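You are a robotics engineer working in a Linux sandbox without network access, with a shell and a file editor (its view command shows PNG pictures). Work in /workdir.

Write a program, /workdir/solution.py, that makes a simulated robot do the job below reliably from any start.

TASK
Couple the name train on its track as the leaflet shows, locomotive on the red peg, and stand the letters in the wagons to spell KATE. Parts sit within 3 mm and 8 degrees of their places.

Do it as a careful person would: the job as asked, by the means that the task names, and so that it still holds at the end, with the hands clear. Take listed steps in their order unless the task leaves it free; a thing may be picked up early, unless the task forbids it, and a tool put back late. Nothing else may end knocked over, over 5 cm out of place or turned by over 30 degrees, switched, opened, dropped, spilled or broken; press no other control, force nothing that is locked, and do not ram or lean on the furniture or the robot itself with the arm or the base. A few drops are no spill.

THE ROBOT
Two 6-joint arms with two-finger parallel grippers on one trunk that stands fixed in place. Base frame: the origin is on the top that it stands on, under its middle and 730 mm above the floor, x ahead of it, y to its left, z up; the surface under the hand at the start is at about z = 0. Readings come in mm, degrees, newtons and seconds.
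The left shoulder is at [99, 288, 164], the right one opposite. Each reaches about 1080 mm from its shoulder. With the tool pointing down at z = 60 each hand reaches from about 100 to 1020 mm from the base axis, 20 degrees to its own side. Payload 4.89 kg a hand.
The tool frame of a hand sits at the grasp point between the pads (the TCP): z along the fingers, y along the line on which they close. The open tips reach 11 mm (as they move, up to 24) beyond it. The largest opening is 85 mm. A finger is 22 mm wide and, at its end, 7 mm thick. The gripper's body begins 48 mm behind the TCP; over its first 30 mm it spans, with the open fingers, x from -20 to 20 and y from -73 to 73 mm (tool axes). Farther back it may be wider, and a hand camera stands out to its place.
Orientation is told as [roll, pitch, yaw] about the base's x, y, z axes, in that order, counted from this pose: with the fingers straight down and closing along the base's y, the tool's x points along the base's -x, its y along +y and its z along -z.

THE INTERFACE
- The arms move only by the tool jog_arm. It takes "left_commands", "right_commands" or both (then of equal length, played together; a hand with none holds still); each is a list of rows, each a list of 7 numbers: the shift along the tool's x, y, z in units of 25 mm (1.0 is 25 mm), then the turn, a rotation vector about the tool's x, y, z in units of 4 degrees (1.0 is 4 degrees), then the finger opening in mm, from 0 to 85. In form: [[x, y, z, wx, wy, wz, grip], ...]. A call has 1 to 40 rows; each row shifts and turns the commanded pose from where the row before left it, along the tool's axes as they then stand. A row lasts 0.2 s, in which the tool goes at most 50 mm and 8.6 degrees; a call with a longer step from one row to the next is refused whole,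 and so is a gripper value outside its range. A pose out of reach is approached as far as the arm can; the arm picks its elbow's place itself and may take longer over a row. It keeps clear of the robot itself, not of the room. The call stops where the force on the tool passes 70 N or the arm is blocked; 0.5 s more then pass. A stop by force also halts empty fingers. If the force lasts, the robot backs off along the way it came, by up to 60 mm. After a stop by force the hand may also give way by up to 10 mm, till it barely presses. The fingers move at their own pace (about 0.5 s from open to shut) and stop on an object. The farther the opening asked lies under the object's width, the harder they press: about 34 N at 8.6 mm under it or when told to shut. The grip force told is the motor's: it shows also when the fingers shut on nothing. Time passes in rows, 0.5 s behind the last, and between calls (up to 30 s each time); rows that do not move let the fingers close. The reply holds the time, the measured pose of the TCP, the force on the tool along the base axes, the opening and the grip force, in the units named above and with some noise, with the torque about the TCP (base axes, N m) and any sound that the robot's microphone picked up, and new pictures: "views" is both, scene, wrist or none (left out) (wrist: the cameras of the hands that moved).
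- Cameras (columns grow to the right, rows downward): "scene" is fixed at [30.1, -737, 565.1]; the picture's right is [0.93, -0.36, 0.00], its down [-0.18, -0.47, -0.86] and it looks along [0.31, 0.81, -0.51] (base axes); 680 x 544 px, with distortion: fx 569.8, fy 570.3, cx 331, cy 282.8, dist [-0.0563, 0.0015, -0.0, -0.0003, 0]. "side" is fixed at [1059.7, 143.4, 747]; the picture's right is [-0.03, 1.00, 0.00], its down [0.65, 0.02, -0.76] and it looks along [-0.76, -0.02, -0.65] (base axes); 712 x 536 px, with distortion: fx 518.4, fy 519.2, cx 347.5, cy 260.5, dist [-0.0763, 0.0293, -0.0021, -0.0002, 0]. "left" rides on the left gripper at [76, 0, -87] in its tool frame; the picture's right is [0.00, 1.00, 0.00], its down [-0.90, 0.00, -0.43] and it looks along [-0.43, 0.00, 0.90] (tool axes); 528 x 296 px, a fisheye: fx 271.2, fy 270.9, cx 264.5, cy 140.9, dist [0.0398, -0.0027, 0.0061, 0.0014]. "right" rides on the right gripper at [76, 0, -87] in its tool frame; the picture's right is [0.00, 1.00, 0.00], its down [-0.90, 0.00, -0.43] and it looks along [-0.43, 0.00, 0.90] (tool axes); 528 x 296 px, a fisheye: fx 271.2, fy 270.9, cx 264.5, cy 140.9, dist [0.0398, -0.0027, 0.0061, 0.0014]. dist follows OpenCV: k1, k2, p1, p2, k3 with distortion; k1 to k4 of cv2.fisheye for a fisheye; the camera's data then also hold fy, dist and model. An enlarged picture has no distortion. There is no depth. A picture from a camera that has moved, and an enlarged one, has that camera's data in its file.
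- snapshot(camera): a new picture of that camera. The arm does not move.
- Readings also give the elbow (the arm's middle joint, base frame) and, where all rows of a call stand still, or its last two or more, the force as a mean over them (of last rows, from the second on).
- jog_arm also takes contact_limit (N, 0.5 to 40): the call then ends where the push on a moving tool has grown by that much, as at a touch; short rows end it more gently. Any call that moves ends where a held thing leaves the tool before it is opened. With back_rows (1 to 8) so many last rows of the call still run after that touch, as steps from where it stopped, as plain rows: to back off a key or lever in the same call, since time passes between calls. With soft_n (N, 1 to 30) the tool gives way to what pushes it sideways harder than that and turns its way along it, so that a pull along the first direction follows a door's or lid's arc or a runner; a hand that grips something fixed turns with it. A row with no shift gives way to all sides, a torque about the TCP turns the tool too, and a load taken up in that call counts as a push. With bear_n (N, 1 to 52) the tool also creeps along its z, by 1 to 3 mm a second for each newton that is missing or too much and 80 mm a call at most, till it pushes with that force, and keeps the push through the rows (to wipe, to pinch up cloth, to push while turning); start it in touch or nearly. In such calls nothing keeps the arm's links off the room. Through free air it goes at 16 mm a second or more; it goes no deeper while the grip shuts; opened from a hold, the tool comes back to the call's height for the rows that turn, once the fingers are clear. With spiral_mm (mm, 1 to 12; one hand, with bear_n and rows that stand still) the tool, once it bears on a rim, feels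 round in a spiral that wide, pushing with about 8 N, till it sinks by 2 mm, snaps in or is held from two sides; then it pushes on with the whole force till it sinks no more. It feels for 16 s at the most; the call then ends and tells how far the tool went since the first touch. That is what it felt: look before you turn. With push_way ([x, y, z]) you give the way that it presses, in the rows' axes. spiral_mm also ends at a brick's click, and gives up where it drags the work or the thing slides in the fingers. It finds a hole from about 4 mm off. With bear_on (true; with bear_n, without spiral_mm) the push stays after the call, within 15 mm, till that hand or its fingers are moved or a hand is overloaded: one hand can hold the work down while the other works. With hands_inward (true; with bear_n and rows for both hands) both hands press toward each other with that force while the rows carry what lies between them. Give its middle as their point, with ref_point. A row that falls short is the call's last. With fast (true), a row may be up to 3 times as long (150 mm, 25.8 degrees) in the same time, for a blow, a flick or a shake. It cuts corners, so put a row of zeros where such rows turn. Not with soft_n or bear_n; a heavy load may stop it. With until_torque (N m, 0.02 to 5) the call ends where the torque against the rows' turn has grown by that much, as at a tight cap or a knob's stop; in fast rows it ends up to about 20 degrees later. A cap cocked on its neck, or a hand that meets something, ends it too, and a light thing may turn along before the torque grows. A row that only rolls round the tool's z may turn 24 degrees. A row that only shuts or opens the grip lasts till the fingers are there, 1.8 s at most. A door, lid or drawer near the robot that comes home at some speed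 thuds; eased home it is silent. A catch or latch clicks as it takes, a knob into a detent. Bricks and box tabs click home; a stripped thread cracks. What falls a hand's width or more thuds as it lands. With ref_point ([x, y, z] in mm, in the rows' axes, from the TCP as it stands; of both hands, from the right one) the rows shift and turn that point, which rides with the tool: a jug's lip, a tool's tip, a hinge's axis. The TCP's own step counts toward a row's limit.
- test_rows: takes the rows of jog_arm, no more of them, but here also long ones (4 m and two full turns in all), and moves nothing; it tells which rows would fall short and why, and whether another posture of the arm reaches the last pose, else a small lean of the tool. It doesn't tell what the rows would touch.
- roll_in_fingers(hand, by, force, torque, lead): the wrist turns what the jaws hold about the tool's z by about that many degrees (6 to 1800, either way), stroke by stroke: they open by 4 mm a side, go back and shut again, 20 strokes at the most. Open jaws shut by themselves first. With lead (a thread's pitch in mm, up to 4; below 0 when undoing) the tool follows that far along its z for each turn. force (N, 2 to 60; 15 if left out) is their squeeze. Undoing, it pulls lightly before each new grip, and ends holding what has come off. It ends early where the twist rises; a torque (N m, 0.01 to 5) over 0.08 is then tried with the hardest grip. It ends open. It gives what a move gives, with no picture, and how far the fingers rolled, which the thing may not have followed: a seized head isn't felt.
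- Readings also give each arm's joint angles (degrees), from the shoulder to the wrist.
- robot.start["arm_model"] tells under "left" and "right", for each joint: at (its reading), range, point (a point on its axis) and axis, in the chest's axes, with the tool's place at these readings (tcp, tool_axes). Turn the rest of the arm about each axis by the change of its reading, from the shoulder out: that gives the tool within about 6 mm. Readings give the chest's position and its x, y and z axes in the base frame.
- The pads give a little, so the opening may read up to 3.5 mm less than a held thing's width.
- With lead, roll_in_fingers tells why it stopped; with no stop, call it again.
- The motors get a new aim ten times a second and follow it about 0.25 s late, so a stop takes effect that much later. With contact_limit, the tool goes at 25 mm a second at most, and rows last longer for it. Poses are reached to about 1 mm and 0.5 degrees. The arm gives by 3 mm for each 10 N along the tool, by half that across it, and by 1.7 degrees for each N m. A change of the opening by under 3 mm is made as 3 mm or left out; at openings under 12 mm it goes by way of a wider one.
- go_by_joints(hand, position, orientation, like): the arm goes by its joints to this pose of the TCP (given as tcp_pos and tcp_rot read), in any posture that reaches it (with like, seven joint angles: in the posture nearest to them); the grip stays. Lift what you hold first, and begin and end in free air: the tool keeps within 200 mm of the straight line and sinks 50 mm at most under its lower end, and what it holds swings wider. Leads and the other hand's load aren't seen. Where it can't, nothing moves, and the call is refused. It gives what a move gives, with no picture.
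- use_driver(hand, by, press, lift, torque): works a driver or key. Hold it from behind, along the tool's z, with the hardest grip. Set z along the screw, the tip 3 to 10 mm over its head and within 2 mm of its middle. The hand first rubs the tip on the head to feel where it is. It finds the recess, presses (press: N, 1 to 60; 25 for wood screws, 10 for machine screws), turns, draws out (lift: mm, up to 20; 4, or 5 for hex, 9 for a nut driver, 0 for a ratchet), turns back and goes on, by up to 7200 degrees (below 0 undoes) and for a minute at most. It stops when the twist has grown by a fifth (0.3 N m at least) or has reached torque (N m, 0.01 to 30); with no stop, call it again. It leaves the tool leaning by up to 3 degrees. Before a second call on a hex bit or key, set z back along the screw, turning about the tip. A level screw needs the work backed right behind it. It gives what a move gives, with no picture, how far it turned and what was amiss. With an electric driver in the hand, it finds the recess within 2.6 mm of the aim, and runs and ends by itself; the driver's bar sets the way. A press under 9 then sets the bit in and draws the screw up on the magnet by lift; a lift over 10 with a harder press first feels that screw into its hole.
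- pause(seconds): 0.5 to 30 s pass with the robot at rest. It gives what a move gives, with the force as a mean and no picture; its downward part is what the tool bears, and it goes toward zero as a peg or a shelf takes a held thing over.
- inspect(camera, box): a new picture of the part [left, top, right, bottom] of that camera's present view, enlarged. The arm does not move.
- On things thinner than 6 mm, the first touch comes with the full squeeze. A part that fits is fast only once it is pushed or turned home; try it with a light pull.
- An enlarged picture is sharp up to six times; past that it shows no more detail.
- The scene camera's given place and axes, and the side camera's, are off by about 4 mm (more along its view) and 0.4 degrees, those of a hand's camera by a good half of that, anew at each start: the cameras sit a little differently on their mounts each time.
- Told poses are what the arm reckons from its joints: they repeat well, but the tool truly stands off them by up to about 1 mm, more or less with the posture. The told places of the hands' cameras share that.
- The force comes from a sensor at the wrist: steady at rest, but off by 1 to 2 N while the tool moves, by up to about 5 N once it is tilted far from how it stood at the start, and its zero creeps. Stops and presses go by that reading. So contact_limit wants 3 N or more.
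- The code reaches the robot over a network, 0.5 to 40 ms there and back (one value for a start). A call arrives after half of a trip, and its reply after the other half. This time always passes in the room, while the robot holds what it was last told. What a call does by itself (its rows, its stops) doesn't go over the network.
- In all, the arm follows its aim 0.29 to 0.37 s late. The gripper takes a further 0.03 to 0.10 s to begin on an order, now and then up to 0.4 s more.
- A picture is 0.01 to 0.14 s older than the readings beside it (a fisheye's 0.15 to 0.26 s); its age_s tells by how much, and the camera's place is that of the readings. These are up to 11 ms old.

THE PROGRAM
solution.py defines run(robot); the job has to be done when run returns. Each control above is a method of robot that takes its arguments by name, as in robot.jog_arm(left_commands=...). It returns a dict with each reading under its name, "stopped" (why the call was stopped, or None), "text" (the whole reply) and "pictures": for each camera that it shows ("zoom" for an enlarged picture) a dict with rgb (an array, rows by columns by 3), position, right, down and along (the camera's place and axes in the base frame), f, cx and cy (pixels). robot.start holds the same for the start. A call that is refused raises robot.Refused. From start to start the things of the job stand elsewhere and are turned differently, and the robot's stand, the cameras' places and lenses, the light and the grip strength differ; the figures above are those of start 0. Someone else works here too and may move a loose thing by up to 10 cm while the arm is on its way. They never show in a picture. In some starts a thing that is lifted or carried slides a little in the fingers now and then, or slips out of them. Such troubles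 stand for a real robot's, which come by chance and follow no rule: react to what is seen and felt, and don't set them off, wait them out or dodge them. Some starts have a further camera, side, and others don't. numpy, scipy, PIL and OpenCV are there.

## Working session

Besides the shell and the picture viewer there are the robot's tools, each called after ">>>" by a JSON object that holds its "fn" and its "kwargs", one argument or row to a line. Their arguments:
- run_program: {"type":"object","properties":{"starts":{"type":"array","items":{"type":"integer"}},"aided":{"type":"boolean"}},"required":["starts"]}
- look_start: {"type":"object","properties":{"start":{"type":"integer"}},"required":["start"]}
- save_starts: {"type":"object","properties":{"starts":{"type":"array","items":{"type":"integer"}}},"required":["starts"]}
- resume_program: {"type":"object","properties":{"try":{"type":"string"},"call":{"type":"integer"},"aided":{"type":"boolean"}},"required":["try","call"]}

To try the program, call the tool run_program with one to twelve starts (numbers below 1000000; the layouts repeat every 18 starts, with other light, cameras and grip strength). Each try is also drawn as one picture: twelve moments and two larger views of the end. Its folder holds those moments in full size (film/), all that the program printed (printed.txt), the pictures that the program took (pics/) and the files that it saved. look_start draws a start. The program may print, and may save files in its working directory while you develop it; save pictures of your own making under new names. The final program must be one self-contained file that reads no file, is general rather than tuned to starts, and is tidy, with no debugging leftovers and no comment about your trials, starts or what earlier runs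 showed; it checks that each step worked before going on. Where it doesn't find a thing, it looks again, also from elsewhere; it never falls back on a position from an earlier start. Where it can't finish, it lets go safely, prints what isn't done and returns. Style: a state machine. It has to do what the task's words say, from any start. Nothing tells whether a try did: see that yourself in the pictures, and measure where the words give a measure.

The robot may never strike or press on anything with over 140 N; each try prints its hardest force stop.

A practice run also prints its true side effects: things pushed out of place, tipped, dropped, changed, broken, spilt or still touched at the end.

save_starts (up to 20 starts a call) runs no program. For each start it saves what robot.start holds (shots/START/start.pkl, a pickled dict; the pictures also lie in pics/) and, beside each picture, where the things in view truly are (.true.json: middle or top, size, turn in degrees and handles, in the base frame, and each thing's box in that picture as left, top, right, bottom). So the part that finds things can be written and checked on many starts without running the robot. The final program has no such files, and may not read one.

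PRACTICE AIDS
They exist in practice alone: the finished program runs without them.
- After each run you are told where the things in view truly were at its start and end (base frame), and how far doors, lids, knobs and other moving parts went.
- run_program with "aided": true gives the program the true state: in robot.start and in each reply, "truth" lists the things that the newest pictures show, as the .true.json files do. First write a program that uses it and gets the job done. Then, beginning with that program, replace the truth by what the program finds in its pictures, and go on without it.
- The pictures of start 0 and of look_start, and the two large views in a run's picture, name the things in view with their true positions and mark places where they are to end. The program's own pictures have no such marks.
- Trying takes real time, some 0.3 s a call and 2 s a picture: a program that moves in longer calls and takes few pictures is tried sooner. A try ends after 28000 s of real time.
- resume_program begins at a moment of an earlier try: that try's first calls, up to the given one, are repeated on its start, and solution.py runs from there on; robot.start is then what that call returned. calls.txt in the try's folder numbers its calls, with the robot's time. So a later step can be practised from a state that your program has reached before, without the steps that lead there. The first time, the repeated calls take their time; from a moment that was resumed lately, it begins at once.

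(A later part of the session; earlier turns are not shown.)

>>> {"fn": "run_program", "kwargs": {
  "starts": [20,22,23,24,25,26,27,28,29,30,31,32]
}}

```text
start 20: the program ran to its end; ended at 578 s after 359 calls; force stops 0; side effects: none; picture: runs/009_start20/film.png
truly, at the start (base frame, mm): train track middle [391.0, -80.0, 17.0], turned -96.0 degrees; toy locomotive middle [470.0, 247.0, 41.0], turned 17.0 degrees; toy wagon middle [210.0, 138.0, 20.0], turned -75.0 degrees; toy wagon middle [304.0, 204.0, 27.0], turned 135.0 degrees; toy wagon middle [253.0, 373.0, 20.0], turned -136.0 degrees; toy wagon middle [353.0, 318.0, 27.0], turned -43.0 degrees; purple letter middle [450.0, -365.0, 30.0], turned -90.0 degrees; red letter middle [375.0, -365.0, 30.0], turned -90.0 degrees; green letter middle [375.0, -465.0, 30.0], turned -90.0 degrees; yellow letter middle [300.0, -465.0, 30.0], turned -90.0 degrees; name train leaflet middle [613.0, -62.0, 133.0], turned -91.0 degrees; pink letter middle [450.0, -465.0, 30.0], turned -90.0 degrees; wagon board middle [354.0, 245.0, 6.0], turned -87.0 degrees; letter board middle [370.0, -415.0, 6.0], turned -90.0 degrees; green lead plug middle [369.0, -602.0, 7.0], turned -90.0 degrees; green lead plug middle [369.0, -678.0, 7.0], turned -90.0 degrees
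truly, at the end (base frame, mm): train track middle [391.0, -80.0, 17.0], turned -96.0 degrees; toy locomotive middle [404.0, 43.0, 40.0], turned -96.0 degrees; toy wagon middle [397.0, -28.0, 26.0], turned -96.0 degrees; toy wagon middle [390.0, -90.0, 26.0], turned -97.0 degrees; toy wagon middle [376.0, -212.0, 26.0], turned -97.0 degrees; toy wagon middle [383.0, -151.0, 26.0], turned -96.0 degrees; purple letter middle [376.0, -213.0, 58.0], turned -97.0 degrees; red letter middle [397.0, -29.0, 58.0], turned -96.0 degrees; green letter middle [383.0, -151.0, 58.0], turned -96.0 degrees; yellow letter middle [390.0, -90.0, 58.0], turned -97.0 degrees
[324] set_down step 4: 
end t=578 calls=359 views=102 real=2077 cpu=75 tries=[1, 1, 1, 1, 1, 2, 1, 1, 1, 1] placed=9 rss=146

start 22: the program ran to its end; ended at 786 s after 458 calls; force stops 0; side effects: none; picture: runs/009_start22/film.png
truly, at the start (base frame, mm): train track middle [337.0, -134.0, 17.0], turned 41.0 degrees; toy locomotive middle [505.0, 281.0, 34.0], turned -37.0 degrees; toy wagon middle [463.0, 138.0, 16.0], turned 88.0 degrees; toy wagon middle [390.0, 361.0, 27.0], turned 104.0 degrees; toy wagon middle [298.0, 352.0, 27.0], turned -84.0 degrees; toy wagon middle [181.0, 355.0, 20.0], turned -67.0 degrees; purple letter middle [450.0, -365.0, 30.0], turned -90.0 degrees; red letter middle [375.0, -365.0, 30.0], turned -90.0 degrees; green letter middle [375.0, -465.0, 30.0], turned -90.0 degrees; yellow letter middle [300.0, -465.0, 30.0], turned -90.0 degrees; pink letter middle [450.0, -465.0, 30.0], turned -90.0 degrees; name train leaflet middle [614.0, -86.0, 133.0], turned -91.0 degrees; letter board middle [370.0, -415.0, 6.0], turned -90.0 degrees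; green lead plug middle [369.0, -602.0, 7.0], turned -90.0 degrees; teal letter middle [300.0, -365.0, 30.0], turned -90.0 degrees; wagon board middle [337.0, 272.0, 6.0], turned -80.0 degrees
truly, at the end (base frame, mm): train track middle [337.0, -134.0, 17.0], turned 41.0 degrees; toy locomotive middle [242.0, -215.0, 40.0], turned 40.0 degrees; toy wagon middle [297.0, -169.0, 26.0], turned 40.0 degrees; toy wagon middle [391.0, -88.0, 26.0], turned 40.0 degrees; toy wagon middle [344.0, -129.0, 26.0], turned 41.0 degrees; toy wagon middle [438.0, -48.0, 26.0], turned 40.0 degrees; purple letter middle [439.0, -47.0, 58.0], turned 40.0 degrees; red letter middle [298.0, -168.0, 58.0], turned 40.0 degrees; green letter middle [391.0, -87.0, 58.0], turned 40.0 degrees; yellow letter middle [345.0, -128.0, 58.0], turned -139.0 degrees
[188] recover step 1: the part is not seen in the fingers
[351] set_down step 4: 
[475] over step 6: the part is no longer where it was
[509] recover step 6: the part is not seen in the fingers
[551] recover step 6: the part is not seen in the fingers
[588] set_down step 6: the part is not seen in the fingers
end t=786 calls=458 views=125 real=3070 cpu=85 tries=[1, 1, 1, 1, 1, 2, 1, 3, 1, 1] placed=9 rss=177

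start 23: the program ran to its end; ended at 675 s after 350 calls; force stops 0; side effects: train engine is still touched; picture: runs/009_start23/film.png
truly, at the start (base frame, mm): train track middle [340.0, -83.0, 17.0], turned -95.0 degrees; toy locomotive middle [492.0, 450.0, 17.0], turned -168.0 degrees; toy wagon middle [500.0, 256.0, 27.0], turned 123.0 degrees; toy wagon middle [454.0, 168.0, 27.0], turned -3.0 degrees; toy wagon middle [247.0, 312.0, 20.0], turned -74.0 degrees; toy wagon middle [322.0, 300.0, 27.0], turned 111.0 degrees; purple letter middle [435.0, -364.0, 30.0], turned -91.0 degrees; red letter middle [360.0, -362.0, 30.0], turned -91.0 degrees; green letter middle [357.0, -462.0, 30.0], turned -91.0 degrees; yellow letter middle [282.0, -460.0, 30.0], turned -91.0 degrees; name train leaflet middle [618.0, -109.0, 133.0], turned -89.0 degrees; pink letter middle [432.0, -463.0, 30.0], turned -91.0 degrees; wagon board middle [394.0, 259.0, 6.0], turned -90.0 degrees; letter board middle [353.0, -412.0, 6.0], turned -91.0 degrees
truly, at the end (base frame, mm): train track middle [340.0, -83.0, 17.0], turned -95.0 degrees; toy locomotive middle [126.0, 151.0, 631.0], turned 39.0 degrees; toy wagon middle [500.0, 256.0, 27.0], turned 123.0 degrees; toy wagon middle [454.0, 168.0, 27.0], turned -3.0 degrees; toy wagon middle [247.0, 312.0, 20.0], turned -74.0 degrees; toy wagon middle [322.0, 300.0, 27.0], turned 111.0 degrees; purple letter middle [435.0, -364.0, 30.0], turned -91.0 degrees; red letter middle [360.0, -362.0, 30.0], turned -91.0 degrees; green letter middle [357.0, -462.0, 30.0], turned -91.0 degrees; yellow letter middle [282.0, -460.0, 30.0], turned -91.0 degrees; wagon board middle [394.0, 259.0, 6.0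], turned -90.0 degrees; name train leaflet middle [618.0, -109.0, 133.0], turned -89.0 degrees; toy daisy middle [385.0, 330.0, -174.0], turned -90.0 degrees; teal letter middle [285.0, -360.0, 30.0], turned -91.0 degrees
[148] recover step 0: the part is not seen in the fingers
[175] recover step 0: the part is not seen in the fingers
[191] set_down step 0: the part is not seen in the fingers
[195] recover step 0: the hand finds no way to a free spot
[198] set_down step 0: the hand finds no way to a free spot
[247] recover step 0: the part is not seen in the fingers
[274] recover step 0: the part is not seen in the fingers
[290] set_down step 0: the part is not seen in the fingers
[296] recover step 0: the hand finds no way to a free spot
[299] set_down step 0: the hand finds no way to a free spot
[347] recover step 0: the part is not seen in the fingers
[374] recover step 0: the part is not seen in the fingers
[390] set_down step 0: the part is not seen in the fingers
[395] recover step 0: the hand finds no way to a free spot
[398] set_down step 0: the hand finds no way to a free spot
[448] recover step 0: the part is not seen in the fingers
[475] recover step 0: the part is not seen in the fingers
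[492] set_down step 0: the part is not seen in the fingers
[498] recover step 0: the hand finds no way to a free spot
[501] set_down step 0: the hand finds no way to a free spot
[553] recover step 0: the part is not seen in the fingers
[581] recover step 0: the part is not seen in the fingers
[597] set_down step 0: the part is not seen in the fingers
[602] recover step 0: the hand finds no way to a free spot
[605] set_down step 0: the hand finds no way to a free spot
[659] recover step 0: the part is not seen in the fingers
dev abort
end t=675 calls=350 views=58 real=2447 cpu=53 tries=[1, 6] placed=0 rss=175

start 24: the program ran to its end; ended at 610 s after 343 calls; force stops 0; side effects: train wagon3 is still touched; picture: runs/009_start24/film.png
truly, at the start (base frame, mm): train track middle [356.0, 85.0, 17.0], turned -84.0 degrees; toy locomotive middle [467.0, 521.0, 41.0], turned 129.0 degrees; toy wagon middle [214.0, 182.0, 15.0], turned 152.0 degrees; toy wagon middle [240.0, 432.0, 20.0], turned -87.0 degrees; toy wagon middle [307.0, 504.0, 27.0], turned -97.0 degrees; toy wagon middle [433.0, 378.0, 27.0], turned 128.0 degrees; purple letter middle [450.0, -215.0, 30.0], turned -90.0 degrees; red letter middle [375.0, -215.0, 30.0], turned -90.0 degrees; green letter middle [375.0, -315.0, 30.0], turned -90.0 degrees; yellow letter middle [300.0, -315.0, 30.0], turned -90.0 degrees; name train leaflet middle [620.0, 58.0, 133.0], turned -91.0 degrees; wagon board middle [395.0, 434.0, 6.0], turned -76.0 degrees; pink letter middle [450.0, -315.0, 30.0], turned -90.0 degrees; letter board middle [370.0, -265.0, 6.0], turned -90.0 degrees; teal letter middle [300.0, -215.0, 30.0], turned -90.0 degrees
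truly, at the end (base frame, mm): train track middle [356.0, 85.0, 17.0], turned -84.0 degrees; toy locomotive middle [345.0, 209.0, 40.0], turned -84.0 degrees; toy wagon middle [352.0, 138.0, 26.0], turned -85.0 degrees; toy wagon middle [357.0, 76.0, 26.0], turned -86.0 degrees; toy wagon middle [125.0, -148.0, 621.0], turned 50.0 degrees; toy wagon middle [435.0, 379.0, 27.0], turned 129.0 degrees; purple letter middle [450.0, -215.0, 30.0], turned -90.0 degrees; red letter middle [375.0, -215.0, 30.0], turned -90.0 degrees; green letter middle [375.0, -315.0, 30.0], turned -90.0 degrees; yellow letter middle [300.0, -315.0, 30.0], turned -90.0 degrees; wagon board middle [395.0, 434.0, 6.0], turned -76.0 degrees; name train leaflet middle [620.0, 58.0, 133.0], turned -91.0 degrees; teal letter middle [300.0, -215.0, 30.0], turned -90.0 degrees
[238] recover step 2: the arm was stopped on its way
[262] set_down step 2: the arm was stopped on its way
[312] recover step 2: the part has left the fingers
[367] recover step 2: the part met something above its place
[403] recover step 2: the part met something above its place
[429] set_down step 2: the part met something above its place
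[476] recover step 2: the part met something above its place
[512] recover step 2: the part met something above its place
[535] set_down step 2: the part met something above its place
[588] recover step 2: the part met something above its place
dev abort
end t=610 calls=343 views=77 real=2101 cpu=54 tries=[1, 1, 1, 6] placed=2 rss=173

start 25: the program ran to its end; ended at 557 s after 344 calls; force stops 0; side effects: none; picture: runs/009_start25/film.png
truly, at the start (base frame, mm): train track middle [370.0, -90.0, 17.0], turned -90.0 degrees; toy locomotive middle [469.0, 43.0, 29.0], turned -87.0 degrees; toy wagon middle [359.0, 409.0, 21.0], turned 140.0 degrees; toy wagon middle [300.0, 204.0, 27.0], turned 39.0 degrees; toy wagon middle [229.0, 385.0, 27.0], turned 66.0 degrees; toy wagon middle [284.0, -71.0, 15.0], turned 0.0 degrees; purple letter middle [443.0, -363.0, 30.0], turned -91.0 degrees; red letter middle [368.0, -361.0, 30.0], turned -91.0 degrees; green letter middle [365.0, -461.0, 30.0], turned -91.0 degrees; yellow letter middle [290.0, -459.0, 30.0], turned -91.0 degrees; name train leaflet middle [621.0, -73.0, 133.0], turned -90.0 degrees; wagon board middle [336.0, 279.0, 6.0], turned -89.0 degrees; pink letter middle [440.0, -463.0, 30.0], turned -91.0 degrees; letter board middle [361.0, -411.0, 6.0], turned -91.0 degrees; teal letter middle [293.0, -360.0, 30.0], turned -91.0 degrees
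truly, at the end (base frame, mm): train track middle [370.0, -90.0, 17.0], turned -90.0 degrees; toy locomotive middle [370.0, 35.0, 40.0], turned -90.0 degrees; toy wagon middle [370.0, -221.0, 26.0], turned -90.0 degrees; toy wagon middle [370.0, -36.0, 26.0], turned -90.0 degrees; toy wagon middle [370.0, -159.0, 26.0], turned -91.0 degrees; toy wagon middle [370.0, -98.0, 26.0], turned -90.0 degrees; purple letter middle [370.0, -222.0, 58.0], turned -90.0 degrees; red letter middle [371.0, -37.0, 58.0], turned -90.0 degrees; green letter middle [370.0, -160.0, 58.0], turned -91.0 degrees; yellow letter middle [370.0, -98.0, 58.0], turned -90.0 degrees
[161] over step 1: the part is no longer where it was
[203] over step 2: the part is no longer where it was
end t=557 calls=344 views=97 real=1986 cpu=69 tries=[1, 1, 2, 2, 1, 1, 1, 1, 1, 1] placed=9 rss=176

start 26: the program ran to its end; ended at 530 s after 322 calls; force stops 0; side effects: none; picture: runs/009_start26/film.png
truly, at the start (base frame, mm): train track middle [399.0, 15.0, 17.0], turned -87.0 degrees; toy locomotive middle [266.0, 49.0, 29.0], turned -21.0 degrees; toy wagon middle [370.0, 272.0, 27.0], turned -29.0 degrees; toy wagon middle [223.0, 202.0, 15.0], turned -85.0 degrees; toy wagon middle [451.0, 402.0, 27.0], turned -164.0 degrees; toy wagon middle [403.0, 499.0, 15.0], turned -39.0 degrees; purple letter middle [450.0, -265.0, 30.0], turned -90.0 degrees; red letter middle [375.0, -265.0, 30.0], turned -90.0 degrees; green letter middle [375.0, -365.0, 30.0], turned -90.0 degrees; yellow letter middle [300.0, -365.0, 30.0], turned -90.0 degrees; pink letter middle [450.0, -365.0, 30.0], turned -90.0 degrees; name train leaflet middle [621.0, 31.0, 133.0], turned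 -90.0 degrees; letter board middle [370.0, -315.0, 6.0], turned -90.0 degrees; wagon board middle [368.0, 349.0, 6.0], turned -91.0 degrees; teal letter middle [300.0, -265.0, 30.0], turned -90.0 degrees; green lead plug middle [369.0, -502.0, 7.0], turned -90.0 degrees
truly, at the end (base frame, mm): train track middle [399.0, 15.0, 17.0], turned -87.0 degrees; toy locomotive middle [391.0, 140.0, 40.0], turned -87.0 degrees; toy wagon middle [396.0, 69.0, 26.0], turned -86.0 degrees; toy wagon middle [400.0, 8.0, 26.0], turned -87.0 degrees; toy wagon middle [403.0, -54.0, 26.0], turned -86.0 degrees; toy wagon middle [407.0, -115.0, 26.0], turned -86.0 degrees; purple letter middle [408.0, -116.0, 58.0], turned -86.0 degrees; red letter middle [396.0, 68.0, 58.0], turned -86.0 degrees; green letter middle [404.0, -55.0, 58.0], turned -86.0 degrees; yellow letter middle [400.0, 7.0, 58.0], turned -87.0 degrees
end t=530 calls=322 views=92 real=1869 cpu=68 tries=[1, 1, 1, 1, 1, 1, 1, 1, 1, 1] placed=9 rss=173

start 27: the program ran to its end; ended at 378 s after 219 calls; force stops 0; side effects: none; picture: runs/009_start27/film.png
truly, at the start (base frame, mm): train track middle [315.0, -75.0, 17.0], turned -83.0 degrees; toy locomotive middle [138.0, 219.0, 33.0], turned 27.0 degrees; toy wagon middle [185.0, 100.0, 15.0], turned -144.0 degrees; toy wagon middle [505.0, 215.0, 15.0], turned 83.0 degrees; toy wagon middle [206.0, 321.0, 27.0], turned -148.0 degrees; toy wagon middle [347.0, 404.0, 15.0], turned 158.0 degrees; purple letter middle [400.0, -365.0, 30.0], turned -90.0 degrees; red letter middle [325.0, -365.0, 30.0], turned -90.0 degrees; green letter middle [325.0, -465.0, 30.0], turned -90.0 degrees; yellow letter middle [250.0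, -465.0, 30.0], turned -90.0 degrees; name train leaflet middle [560.0, -90.0, 133.0], turned -90.0 degrees; pink letter middle [400.0, -465.0, 30.0], turned -90.0 degrees; letter board middle [320.0, -415.0, 6.0], turned -90.0 degrees; teal letter middle [250.0, -365.0, 30.0], turned -90.0 degrees; green lead plug middle [319.0, -602.0, 7.0], turned -90.0 degrees
truly, at the end (base frame, mm): train track middle [315.0, -75.0, 17.0], turned -83.0 degrees; toy locomotive middle [300.0, 50.0, 40.0], turned -84.0 degrees; toy wagon middle [308.0, -22.0, 26.0], turned -83.0 degrees; toy wagon middle [495.0, 156.0, 15.0], turned -100.0 degrees; toy wagon middle [316.0, -84.0, 26.0], turned -84.0 degrees; toy wagon middle [323.0, -146.0, 26.0], turned -84.0 degrees; purple letter middle [400.0, -365.0, 30.0], turned -90.0 degrees; red letter middle [325.0, -365.0, 30.0], turned -90.0 degrees; green letter middle [325.0, -465.0, 30.0], turned -90.0 degrees; yellow letter middle [250.0, -465.0, 30.0], turned -90.0 degrees; name train leaflet middle [560.0, -90.0, 133.0], turned -90.0 degrees; wagon board middle [308.0, 255.0, 6.0], turned -86.0 degrees
[231] recover step 2: the arm was stopped on its way
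[346] search step 4: 
[368] over step 4: no hand finds a way to take the part
[371] over step 4: no hand finds a way to take the part
[375] over step 4: no hand finds a way to take the part
[378] over step 4: no hand finds a way to take the part
dev abort
end t=378 calls=219 views=61 real=1365 cpu=52 tries=[1, 1, 1, 2, 1, 5] placed=4 rss=174

start 28: the program ran to its end; ended at 605 s after 351 calls; force stops 0; side effects: none; picture: runs/009_start28/film.png
truly, at the start (base frame, mm): train track middle [306.0, -90.0, 17.0], turned -85.0 degrees; toy locomotive middle [403.0, 44.0, 29.0], turned 75.0 degrees; toy wagon middle [177.0, 359.0, 20.0], turned 53.0 degrees; toy wagon middle [313.0, 343.0, 27.0], turned -92.0 degrees; toy wagon middle [188.0, 65.0, 15.0], turned -51.0 degrees; toy wagon middle [333.0, 184.0, 27.0], turned 30.0 degrees; purple letter middle [400.0, -365.0, 30.0], turned -90.0 degrees; red letter middle [325.0, -365.0, 30.0], turned -90.0 degrees; green letter middle [325.0, -465.0, 30.0], turned -90.0 degrees; yellow letter middle [250.0, -465.0, 30.0], turned -90.0 degrees; name train leaflet middle [566.0, -106.0, 133.0], turned -90.0 degrees; pink letter middle [400.0, -465.0, 30.0], turned -90.0 degrees; letter board middle [320.0, -415.0, 6.0], turned -90.0 degrees; green lead plug middle [319.0, -602.0, 7.0], turned -90.0 degrees; teal letter middle [250.0, -365.0, 30.0], turned -90.0 degrees; wagon board middle [320.0, 235.0, 6.0], turned -90.0 degrees
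truly, at the end (base frame, mm): train track middle [306.0, -90.0, 17.0], turned -85.0 degrees; toy locomotive middle [294.0, 35.0, 40.0], turned -85.0 degrees; toy wagon middle [318.0, -222.0, 26.0], turned -84.0 degrees; toy wagon middle [313.0, -161.0, 26.0], turned -84.0 degrees; toy wagon middle [300.0, -37.0, 26.0], turned -84.0 degrees; toy wagon middle [306.0, -99.0, 26.0], turned -85.0 degrees; purple letter middle [318.0, -223.0, 58.0], turned -84.0 degrees; red letter middle [300.0, -38.0, 58.0], turned -85.0 degrees; green letter middle [313.0, -162.0, 58.0], turned -84.0 degrees; yellow letter middle [306.0, -100.0, 58.0], turned -86.0 degrees
[314] set_down step 4: 
end t=605 calls=351 views=98 real=2159 cpu=74 tries=[1, 1, 1, 1, 1, 2, 1, 1, 1, 1] placed=9 rss=177

start 29: the program ran to its end; ended at 532 s after 319 calls; force stops 0; side effects: none; picture: runs/009_start29/film.png
truly, at the start (base frame, mm): train track middle [363.0, -39.0, 17.0], turned -87.0 degrees; toy locomotive middle [460.0, 281.0, 41.0], turned -118.0 degrees; toy wagon middle [214.0, 255.0, 15.0], turned -120.0 degrees; toy wagon middle [252.0, 130.0, 15.0], turned -9.0 degrees; toy wagon middle [493.0, 378.0, 27.0], turned -17.0 degrees; toy wagon middle [460.0, 73.0, 15.0], turned -60.0 degrees; purple letter middle [450.0, -315.0, 30.0], turned -90.0 degrees; red letter middle [375.0, -315.0, 30.0], turned -90.0 degrees; green letter middle [375.0, -415.0, 30.0], turned -90.0 degrees; yellow letter middle [300.0, -415.0, 30.0], turned -90.0 degrees; wagon board middle [381.0, 330.0, 6.0], turned -86.0 degrees; name train leaflet middle [610.0, -40.0, 133.0], turned -90.0 degrees; pink letter middle [450.0, -415.0, 30.0], turned -90.0 degrees;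 letter board middle [370.0, -365.0, 6.0], turned -90.0 degrees; green lead plug middle [369.0, -552.0, 7.0], turned -90.0 degrees
truly, at the end (base frame, mm): train track middle [363.0, -40.0, 17.0], turned -87.0 degrees; toy locomotive middle [357.0, 85.0, 40.0], turned -87.0 degrees; toy wagon middle [367.0, -111.0, 26.0], turned -87.0 degrees; toy wagon middle [364.0, -49.0, 26.0], turned -88.0 degrees; toy wagon middle [371.0, -173.0, 26.0], turned -87.0 degrees; toy wagon middle [361.0, 13.0, 26.0], turned -87.0 degrees; purple letter middle [371.0, -174.0, 58.0], turned -87.0 degrees; red letter middle [361.0, 13.0, 58.0], turned -87.0 degrees; green letter middle [368.0, -111.0, 58.0], turned -87.0 degrees; yellow letter middle [364.0, -49.0, 58.0], turned -87.0 degrees
end t=532 calls=319 views=93 real=1865 cpu=68 tries=[1, 1, 1, 1, 1, 1, 1, 1, 1, 1] placed=9 rss=186

start 30: the program ran to its end; ended at 569 s after 336 calls; force stops 0; side effects: none; picture: runs/009_start30/film.png
truly, at the start (base frame, mm): train track middle [301.0, -34.0, 17.0], turned -97.0 degrees; toy locomotive middle [385.0, 269.0, 41.0], turned 151.0 degrees; toy wagon middle [502.0, 377.0, 16.0], turned -147.0 degrees; toy wagon middle [160.0, 64.0, 15.0], turned -42.0 degrees; toy wagon middle [210.0, 186.0, 20.0], turned 4.0 degrees; toy wagon middle [178.0, 282.0, 20.0], turned 29.0 degrees; purple letter middle [400.0, -315.0, 30.0], turned -90.0 degrees; red letter middle [325.0, -315.0, 30.0], turned -90.0 degrees; green letter middle [325.0, -415.0, 30.0], turned -90.0 degrees; yellow letter middle [250.0, -415.0, 30.0], turned -90.0 degrees; name train leaflet middle [560.0, -40.0, 133.0], turned -90.0 degrees; pink letter middle [400.0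, -415.0, 30.0], turned -90.0 degrees; letter board middle [320.0, -365.0, 6.0], turned -90.0 degrees; wagon board middle [334.0, 315.0, 6.0], turned -86.0 degrees; teal letter middle [250.0, -315.0, 30.0], turned -90.0 degrees; green lead plug middle [319.0, -552.0, 7.0], turned -90.0 degrees
truly, at the end (base frame, mm): train track middle [301.0, -35.0, 17.0], turned -97.0 degrees; toy locomotive middle [317.0, 89.0, 40.0], turned -97.0 degrees; toy wagon middle [284.0, -166.0, 26.0], turned -97.0 degrees; toy wagon middle [308.0, 18.0, 26.0], turned -96.0 degrees; toy wagon middle [301.0, -44.0, 26.0], turned -98.0 degrees; toy wagon middle [292.0, -105.0, 26.0], turned -98.0 degrees; purple letter middle [284.0, -167.0, 58.0], turned -97.0 degrees; red letter middle [308.0, 17.0, 58.0], turned -96.0 degrees; green letter middle [292.0, -106.0, 58.0], turned -98.0 degrees; yellow letter middle [301.0, -45.0, 58.0], turned -98.0 degrees
end t=569 calls=336 views=99 real=2064 cpu=72 tries=[1, 1, 1, 1, 1, 1, 1, 1, 1, 1] placed=9 rss=149

start 31: the program ran to its end; ended at 554 s after 326 calls; force stops 0; side effects: none; picture: runs/009_start31/film.png
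truly, at the start (base frame, mm): train track middle [367.0, -23.0, 17.0], turned -96.0 degrees; toy locomotive middle [228.0, 63.0, 29.0], turned -85.0 degrees; toy wagon middle [268.0, 254.0, 21.0], turned -73.0 degrees; toy wagon middle [248.0, 416.0, 20.0], turned -66.0 degrees; toy wagon middle [507.0, 333.0, 27.0], turned 159.0 degrees; toy wagon middle [485.0, 463.0, 21.0], turned 64.0 degrees; purple letter middle [450.0, -315.0, 30.0], turned -90.0 degrees; red letter middle [375.0, -315.0, 30.0], turned -90.0 degrees; green letter middle [375.0, -415.0, 30.0], turned -90.0 degrees; yellow letter middle [300.0, -415.0, 30.0], turned -90.0 degrees; pink letter middle [450.0, -415.0, 30.0], turned -90.0 degrees; wagon board middle [399.0, 324.0, 6.0], turned -83.0 degrees; name train leaflet middle [620.0, -43.0, 133.0], turned -91.0 degrees; letter board middle [370.0, -365.0, 6.0], turned -90.0 degrees; teal letter middle [300.0, -315.0, 30.0], turned -90.0 degrees; green lead plug middle [369.0, -552.0, 7.0], turned -90.0 degrees
truly, at the end (base frame, mm): train track middle [367.0, -23.0, 17.0], turned -96.0 degrees; toy locomotive middle [379.0, 102.0, 40.0], turned -96.0 degrees; toy wagon middle [372.0, 31.0, 26.0], turned -96.0 degrees; toy wagon middle [361.0, -93.0, 26.0], turned -96.0 degrees; toy wagon middle [366.0, -31.0, 26.0], turned -95.0 degrees; toy wagon middle [354.0, -154.0, 26.0], turned -96.0 degrees; purple letter middle [354.0, -155.0, 58.0], turned -96.0 degrees; red letter middle [372.0, 30.0, 58.0], turned -96.0 degrees; green letter middle [361.0, -94.0, 58.0], turned -96.0 degrees; yellow letter middle [366.0, -32.0, 58.0], turned -95.0 degrees
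end t=554 calls=326 views=93 real=2032 cpu=67 tries=[1, 1, 1, 1, 1, 1, 1, 1, 1, 1] placed=9 rss=176

start 32: the program ran to its end; ended at 148 s after 85 calls; force stops 0; side effects: none; picture: runs/009_start32/film.png
truly, at the start (base frame, mm): train track middle [396.0, 8.0, 17.0], turned -94.0 degrees; toy locomotive middle [541.0, 328.0, 17.0], turned 28.0 degrees; toy wagon middle [366.0, 473.0, 27.0], turned -31.0 degrees; toy wagon middle [312.0, 332.0, 27.0], turned -120.0 degrees; toy wagon middle [211.0, 426.0, 21.0], turned 179.0 degrees; toy wagon middle [212.0, 237.0, 16.0], turned 79.0 degrees; purple letter middle [450.0, -265.0, 30.0], turned -90.0 degrees; red letter middle [375.0, -265.0, 30.0], turned -90.0 degrees; green letter middle [375.0, -365.0, 30.0], turned -90.0 degrees; yellow letter middle [300.0, -365.0, 30.0], turned -90.0 degrees; name train leaflet middle [621.0, -8.0, 133.0], turned -90.0 degrees; pink letter middle [450.0, -365.0, 30.0], turned -90.0 degrees; letter board middle [370.0, -315.0, 6.0], turned -90.0 degrees; wagon board middle [355.0, 374.0, 6.0], turned -94.0 degrees; teal letter middle [300.0, -265.0, 30.0], turned -90.0 degrees
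truly, at the end (base frame, mm): train track middle [396.0, 8.0, 17.0], turned -94.0 degrees; toy locomotive middle [541.0, 328.0, 17.0], turned 28.0 degrees; toy wagon middle [366.0, 473.0, 27.0], turned -31.0 degrees; toy wagon middle [312.0, 332.0, 27.0], turned -120.0 degrees; toy wagon middle [211.0, 426.0, 21.0], turned 179.0 degrees; toy wagon middle [212.0, 237.0, 16.0], turned 79.0 degrees; purple letter middle [450.0, -265.0, 30.0], turned -90.0 degrees; red letter middle [375.0, -265.0, 30.0], turned -90.0 degrees; green letter middle [375.0, -365.0, 30.0], turned -90.0 degrees; yellow letter middle [300.0, -365.0, 30.0], turned -90.0 degrees; wagon board middle [355.0, 374.0, 6.0], turned -94.0 degrees; name train leaflet middle [621.0, -8.0, 133.0], turned -90.0 degrees
[126] over step 0: no hand finds a way to take the part
[132] over step 0: no hand finds a way to take the part
[136] over step 0: no hand finds a way to take the part
[140] over step 0: no hand finds a way to take the part
[144] over step 0: no hand finds a way to take the part
[148] over step 0: no hand finds a way to take the part
dev abort
end t=148 calls=85 views=25 real=479 cpu=36 tries=[1, 6] placed=0 rss=167
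```

```bash
cd /workdir && cat > dev/t.sh <<'EOF'
#!/bin/sh
# t.sh run t0 t1 [exclude-regex]
awk -v a=$2 -v b=$3 '{t=substr($1,2)+0} t>=a && t<=b' /workdir/runs/$1/trace.txt | grep -v "${4:-seen }" | cut -c1-${W:-135}
EOF
chmod +x dev/t.sh; dev/t.sh 009_start23 128 148; dev/t.sh 009_start22 178 188;  dev/t.sh 009_start22 463 509 "seen [^A]\|feel"
```

```text
[128]   feel left to [480.4 489.3  50.6] off [-0.1  0.2 -0.4] F [-1.4, 0.0, 0.0]
[132]   feel left to [486.  463.4  27.8] off [-0.4  0.2 -0.1] F [-1.3, 0.2, -0.3]
[134]   grip 0 -> 64.4 F [-0.7, 0.3, 0.2]
[136]   feel left to [486.  463.4  41.8] off [-0.3  0.3 -0.2] F [-0.8, 0.1, -1.0]
[136] PUT_IN_PLACE step 0 call 78 
[148]   travel left [359.  34.  91.] tilt 48 True
[148]   view 22
[148]     fit locomotive s0.00 sh0.00 d [0. 0. 0. 0. 0. 0.]
[148]     find locomotive s0.00 sh0.00 d [-0.19 -0.76 -0.56 -0.29 -0.26  0.62]
[179]   travel left [ 301. -163.   95.] tilt 0 True
[179]   view 30
[179]     fit wagon s0.44 sh0.72 d [ 1.3   0.47  0.45  0.24 -0.13 -0.03]
[179]     find wagon s0.46 sh0.73 d [ 1.53  0.86  0.26  1.06 -0.29  0.14]
[179]     fit track s0.76 sh0.18 d [ 0.    0.17  0.24 -0.   -0.    0.12]
[179]     fit locomotive s0.38 sh0.15 d [ 0.34 -0.02  0.02 -0.03 -0.06 -0.08]
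[182]   feel left to [ 300.1 -164.3   67.7] off [ 0.1 -0.   0.1] F [-0.3, -0.1, 0.1]
[182]   view 31
[182]     fit wagon s0.55 sh0.69 d [ 1.31  0.38  0.45  0.08  0.   -0.11]
[182]     find wagon s0.56 sh0.69 d [ 0.25  0.19 -0.22  0.4  -0.04  0.05]
[182]     fit track s0.71 sh0.18 d [ 0.    0.06  0.23 -0.   -0.01  0.11]
[182]     fit locomotive s0.37 sh0.11 d [ 0.41  0.07  0.   -0.01  0.01 -0.04]
[184]   feel left to [ 295.5 -168.3   67.6] off [ 0.3 -0.3  0. ] F [-0.1, 0.4, -0.1]
[184]   view 32
[184]     fit wagon s0.45 sh0.60 d [ 1.04  0.32  0.47 -0.04  0.2  -0.02]
[184]     find wagon s0.49 sh0.60 d [ 0.11  0.39 -0.19  0.76 -0.13  0.13]
[184]     fit track s0.69 sh0.18 d [ 0.    0.13  0.25 -0.   -0.01  0.12]
[184]     fit locomotive s0.55 sh0.28 d [ 0.3   0.    0.01 -0.07 -0.02  0.05]
[188]   feel left to [ 295.9 -168.6   53.9] off [-0.2 -0.1  1.5] F [-0.1, 0.0, 1.9]
[188]   view 33
[188]     fit wagon s0.15 sh0.41 d [ 0.51  0.16  0.23 -0.23 -0.02  0.09]
[188]     find wagon s0.26 sh0.53 d [ 2.76  0.08 -2.33  0.6  16.92  0.48]
[475]   travel right [ 300. -465.  104.] tilt 0 True
[475]   view 76
[475]     find A s0.14 sh1.00 d [-0.85 -0.9  -0.32 -0.05  0.51 -0.12]
[475]   OVER the part is no longer where it was
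[475] CHOOSE step 6 call 271 
[475] EXAMINE step 6 call 271 A [ 300.1 -465.4   29.9] yaw -89.8 tilt 0.2
[480]   travel right [ 433. -416.  144.] tilt 53 True
[481]   grip 85 -> 84.7 F [0.1, 0.4, -1.5]
[481]   view 77
[481]     find A s0.71 sh1.00 d [-0.65 -1.42 -0.85  0.13  0.59 -0.42]
[481]     find T s0.69 sh1.00 d [-0.4   0.62  0.58  0.35  0.76  0.14]
[481]     seen A [ 301.1 -464.4   32.8] yaw 90.5 tilt 0.6 s0.69 sh1.00
[481] MAKE_PLAN step 6 call 275 A [ 298.6 -465.    29. ] yaw -90.2 tilt 0.6
[481] PICK step 6 call 276 right w8 o30 cost 1.0 z [ 0.  0. -1.] x [-1.  0.  0.] stop None
[489]   travel right [ 298. -466.  103.] tilt 1 True
[489]   view 78
[489]     find A s0.88 sh1.00 d [ 0.79  0.9   1.19 -0.4  -1.06  0.22]
[489]     fit A s0.86 sh1.00 d [-0.05  0.88  1.5  -0.41 -0.27  0.18]
[496]   grip 0 -> 8.1 F [0.2, -0.6, -0.5]
[498] PUT_IN_PLACE step 6 call 283 
[504]   travel right [ 344. -128.  117.] tilt 0 True
[504]   view 79
[504]     fit A s0.11 sh0.78 d [-0.63  0.07 -0.12 -0.42  0.38 -0.02]
[504]     find A s0.45 sh0.71 d [ 29.6    1.1   -3.56   0.71 -35.21   0.02]
[504]     fit track s0.72 sh0.15 d [-0.11 -0.49  0.09 -0.01 -0.   -0.08]
[504]     fit wagon s0.42 sh0.86 d [-0.06 -0.28  0.03  0.16 -0.01 -0.03]
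[507]   view 80
[507]     fit A s0.41 sh0.70 d [ 0.06  0.05  0.04  0.18 -0.07  0.02]
[507]     find A s0.47 sh0.91 d [ 3.45  0.23  0.13  0.63  5.07 -0.11]
[507]     fit track s0.76 sh0.10 d [ 0.   -0.47  0.17 -0.   -0.01 -0.04]
[507]     fit wagon s0.30 sh0.22 d [-0.1  -0.36  0.   -0.01 -0.01 -0.13]
[509]   view 81
[509]     fit A s0.24 sh0.75 d [-0.02 -0.09  0.   -0.1   0.02  0.07]
[509]     find A s0.25 sh0.68 d [-0.16  0.43  0.75  0.19 15.17  0.4 ]
```

```bash
cd /workdir && ls && wc -l src/*.py dev/*.py && cat dev/build.sh && cat dev/trace.py && ls -d */ | head -30
```

```text
dev
pics
runs
shots
solution.py
src
start0
   246 src/a_geometry.py
   122 src/b_parts.py
   266 src/c_vision.py
   305 src/d_arm.py
   326 src/e_cell.py
   390 src/f_job.py
    37 dev/an_reach.py
    29 dev/an_reach2.py
    18 dev/an_reach3.py
    33 dev/common.py
     8 dev/ed.py
    48 dev/lib0.py
    19 dev/m_let.py
    38 dev/m_wagon.py
   123 dev/meas.py
    11 dev/mont.py
    43 dev/o_plan.py
     9 dev/rep.py
    11 dev/summ.py
    49 dev/t_reach.py
    50 dev/t_survey.py
   105 dev/trace.py
    16 dev/v_leaflet.py
    29 dev/v_survey.py
  2331 total
#!/bin/sh
cd /workdir && cat src/a_geometry.py src/b_parts.py src/c_vision.py src/d_arm.py src/e_cell.py src/f_job.py "$@" > solution.py && python3 -c "import solution" && wc -l solution.py


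# ---- dev tracing
import time as _time, pickle as _pickle, sys as _sys
DEV_SECONDS, DEV_EXTRA = 900, 5
np.set_printoptions(suppress=True, linewidth=200)
_T = dict(n=0, t=0.0, view=None, items=[], log=open('trace.txt', 'w'), truth=None, t0=_time.time())
def _log(*a):
    print(f"[{_T['t']:.0f}]", *a, file=_T['log'], flush=True)
def _desc(t):
    R = t.pose[:3, :3]
    return f"{t.kind} {t.middle.round(1)} yaw {np.degrees(np.arctan2(R[1,0],R[0,0])):.1f} tilt {t.tilt:.1f}"
def _flush():
    v = _T['view']
    if v is None: return
    im = cv2.resize(v._rgb, None, fx=1.5, fy=1.5, interpolation=cv2.INTER_CUBIC)
    for kind, p, known, text in _T['items']:
        t = Thing(kind, p)
        P = apply(p, t.shape.edges[t.shape.edges_from(apply(inverse(p), v.eye))])
        keep = v.blockers; v.blockers = [Thing(b.kind, q, b.shape) for b, q in v._blockers if b is not known] + v._screens
        for u in v.project(P[v.shows(P)]):
            cv2.circle(im, tuple(((u + .5) * 24 - 8).astype(int)), 12, (255, 0, 255), -1, cv2.LINE_AA, 4)
        v.blockers = keep
        cv2.putText(im, text, tuple((v.project(t.landmark) * 1.5).clip(30, 700).astype(int)), 0, 0.7, (255, 255, 0), 2)
    cv2.imwrite(f"v{v._n:03d}.jpg", im[:, :, ::-1], [cv2.IMWRITE_JPEG_QUALITY, 85])
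    _T['view'], _T['items'] = None, []
def _wrap(cls, name, after):
    f = getattr(cls, name)
    def g(self, *a, **k):
        r = f(self, *a, **k); after(self, r, *a, **k); return r
    g.__name__ = name; setattr(cls, name, g)
def _view_init(self, r, picture, camera, blockers=()):
    _flush(); _T['n'] += 1; self._n = _T['n']; self._rgb = picture['rgb']; _T['view'] = self
    self._screens = [b for b in blockers if isinstance(b, Screen)]; blockers = [b for b in blockers if not isinstance(b, Screen)]; self._blockers = [(b, b.pose.copy()) for b in blockers]
    _pickle.dump(dict(png=cv2.imencode('.png', picture['rgb'])[1], f=picture['f'], cx=picture['cx'], cy=picture['cy'], camera=camera, width=_T.get('width'),
                      blockers=[(b.kind, b.pose) for b in blockers], state=_T.get('state'), part=_T['job'].part and (_T['job'].part.kind, _T['job'].part.pose), hold=_T['job'].hold, tool=_T.get('tool'), step=_T['job'].step), open(f"v{self._n:03d}.pkl", 'wb'))
    _log('  view', self._n)
_wrap(View, '__init__', _view_init)
_depth = [0]
def _traced(name):
    f = getattr(View, name)
    def g(self, known, *a, **k):
        _depth[0] += 1
        try: r = f(self, known, *a, **k)
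        finally: _depth[0] -= 1
        if not _depth[0]:
            if known.pose is not None:
                ref = a[1] if name == 'fit' and len(a) > 1 else known.pose
                _log(f'    {name} {known.kind} s{r.merit:.2f} sh{r.shown:.2f} d', to_twist(inverse(ref) @ r.pose).round(2))
                _T['items'] = [i for i in _T['items'] if i[2] is not known]
            elif r.merit > 0.3: _log(f'    seen {_desc(r)} s{r.merit:.2f} sh{r.shown:.2f}')
            if known.pose is not None or r.merit > 0.3: _T['items'].append((known.kind, r.pose, known, f'{r.merit:.2f}'))
        return r
    setattr(View, name, g)
_traced('fit'); _traced('find')
_wrap(Hand, 'feel_to', lambda s, r, goal, *a, **k: _log(f'  feel {s.side} to {goal[:3,3].round(1)} off {(s.tool-goal)[:3,3].round(1)} F {_T["F"][s.side]}'))
_wrap(Hand, 'grip', lambda s, r, o: _log(f'  grip {o:.0f} -> {s.width} F {_T["F"][s.side]}'))
_wrap(Hand, 'reaches', lambda s, r, p: r or _log('  unreachable', s.side, p[-1][:3, 3].round(), _T['text'][:110]))
_wrap(Workplace, 'travel', lambda s, r, h, g, *a, **k: _log(f'  travel {h.side} {g[:3,3].round()} tilt {angle_between(g[:3,2],-Z):.0f} {r}'))
_cal = Hand.calibrate
def _calibrate(self, track, looks):
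    m = self.mount; r = _cal(self, track, looks); _log('  mount', self.side, len(looks), to_twist(inverse(m) @ self.mount).round(2), self.offset.round(1), _desc(Thing('track', r))); return r
Hand.calibrate = _calibrate
_hv = Hand.view
def _hand_view(self, *a, **k):
    _T['width'] = self.width; _T['tool'] = self.tool; return _hv(self, *a, **k)
Hand.view = _hand_view
_wrap(Train, 'is_home', lambda s, r, step, part: gap(s.goal(step), part.pose)[0] > 30 or _log('  home?', r, part.kind, to_twist(inverse(s.goal(step)) @ part.pose).round(2)))
def _so(s, r, trouble): print(f"[{_T['t']:.0f}] over step {s.step}: {trouble}"); _log('  OVER', trouble)
_wrap(Job, 'start_over', _so)
def _state(name):
    f = getattr(Job, name)
    def g(self):
        _T['state'] = name; _T['job'] = self
        extra = ''
        if name in ('examine', 'make_plan'): extra = _desc(self.part)
        if name == 'pick':
            G = self.plan.grasp; extra = f"{self.plan.hand.side} w{G.width} o{G.opening} cost {G.cost:.1f} z {G.tool[:3,2].round(2)} x {G.tool[:3,0].round(2)} stop {None if self.plan.stop is None else self.plan.stop[:3,3].round()}"
        if name in ('recover', 'search', 'find_track', 'set_down') or name == 'begin' and self.troubles: extra = self.troubles.get(self.step, ''); print(f"[{_T['t']:.0f}] {name} step {self.step}: {extra}")
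        _log(name.upper(), f'step {self.step} call {_T.get("calls")}', extra)
        if name == 'choose' and (_T['t'] > DEV_SECONDS or sum(self.tries.values()) - 1 - len(self.train.parts) > DEV_EXTRA): print('dev abort'); return None
        return f(self)
    g.__name__ = name; setattr(Job, name, g)
for _n in ('begin find_leaflet survey calibrate choose search examine make_plan pick put_in_place set_down let_go accept recover inspect resume finish find_track').split():
    if hasattr(Job, _n): _state(_n)
class _Robot:
    def __init__(self, robot): self._r = robot; self.start = robot.start; self.Refused = robot.Refused
    def __getattr__(self, name):
        def call(**k):
            _T['calls'] = _T.get('calls', 0) + 1
            r = getattr(self._r, name)(**k)
            _T['t'] = r.get('time_s', _T['t']); _T['text'] = r['text']
            if 'left_ft_force' in r: _T['F'] = {s: r[s + '_ft_force'] for s in ('left', 'right')}
            if r['stopped']: _log('  STOPPED', r['stopped'][:150])
            snd = [f'{a}: {b}' for a, b in r.items() if 'sound' in a or 'heard' in a or 'microphone' in a]
            if snd: _log('  SOUND', snd)
            return r
        return call
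_run = run
def run(robot):
    try:
        _run(_Robot(robot))
    finally:
        _flush(); j = _T['job']
dev/
pics/
runs/
shots/
src/
start0/
```

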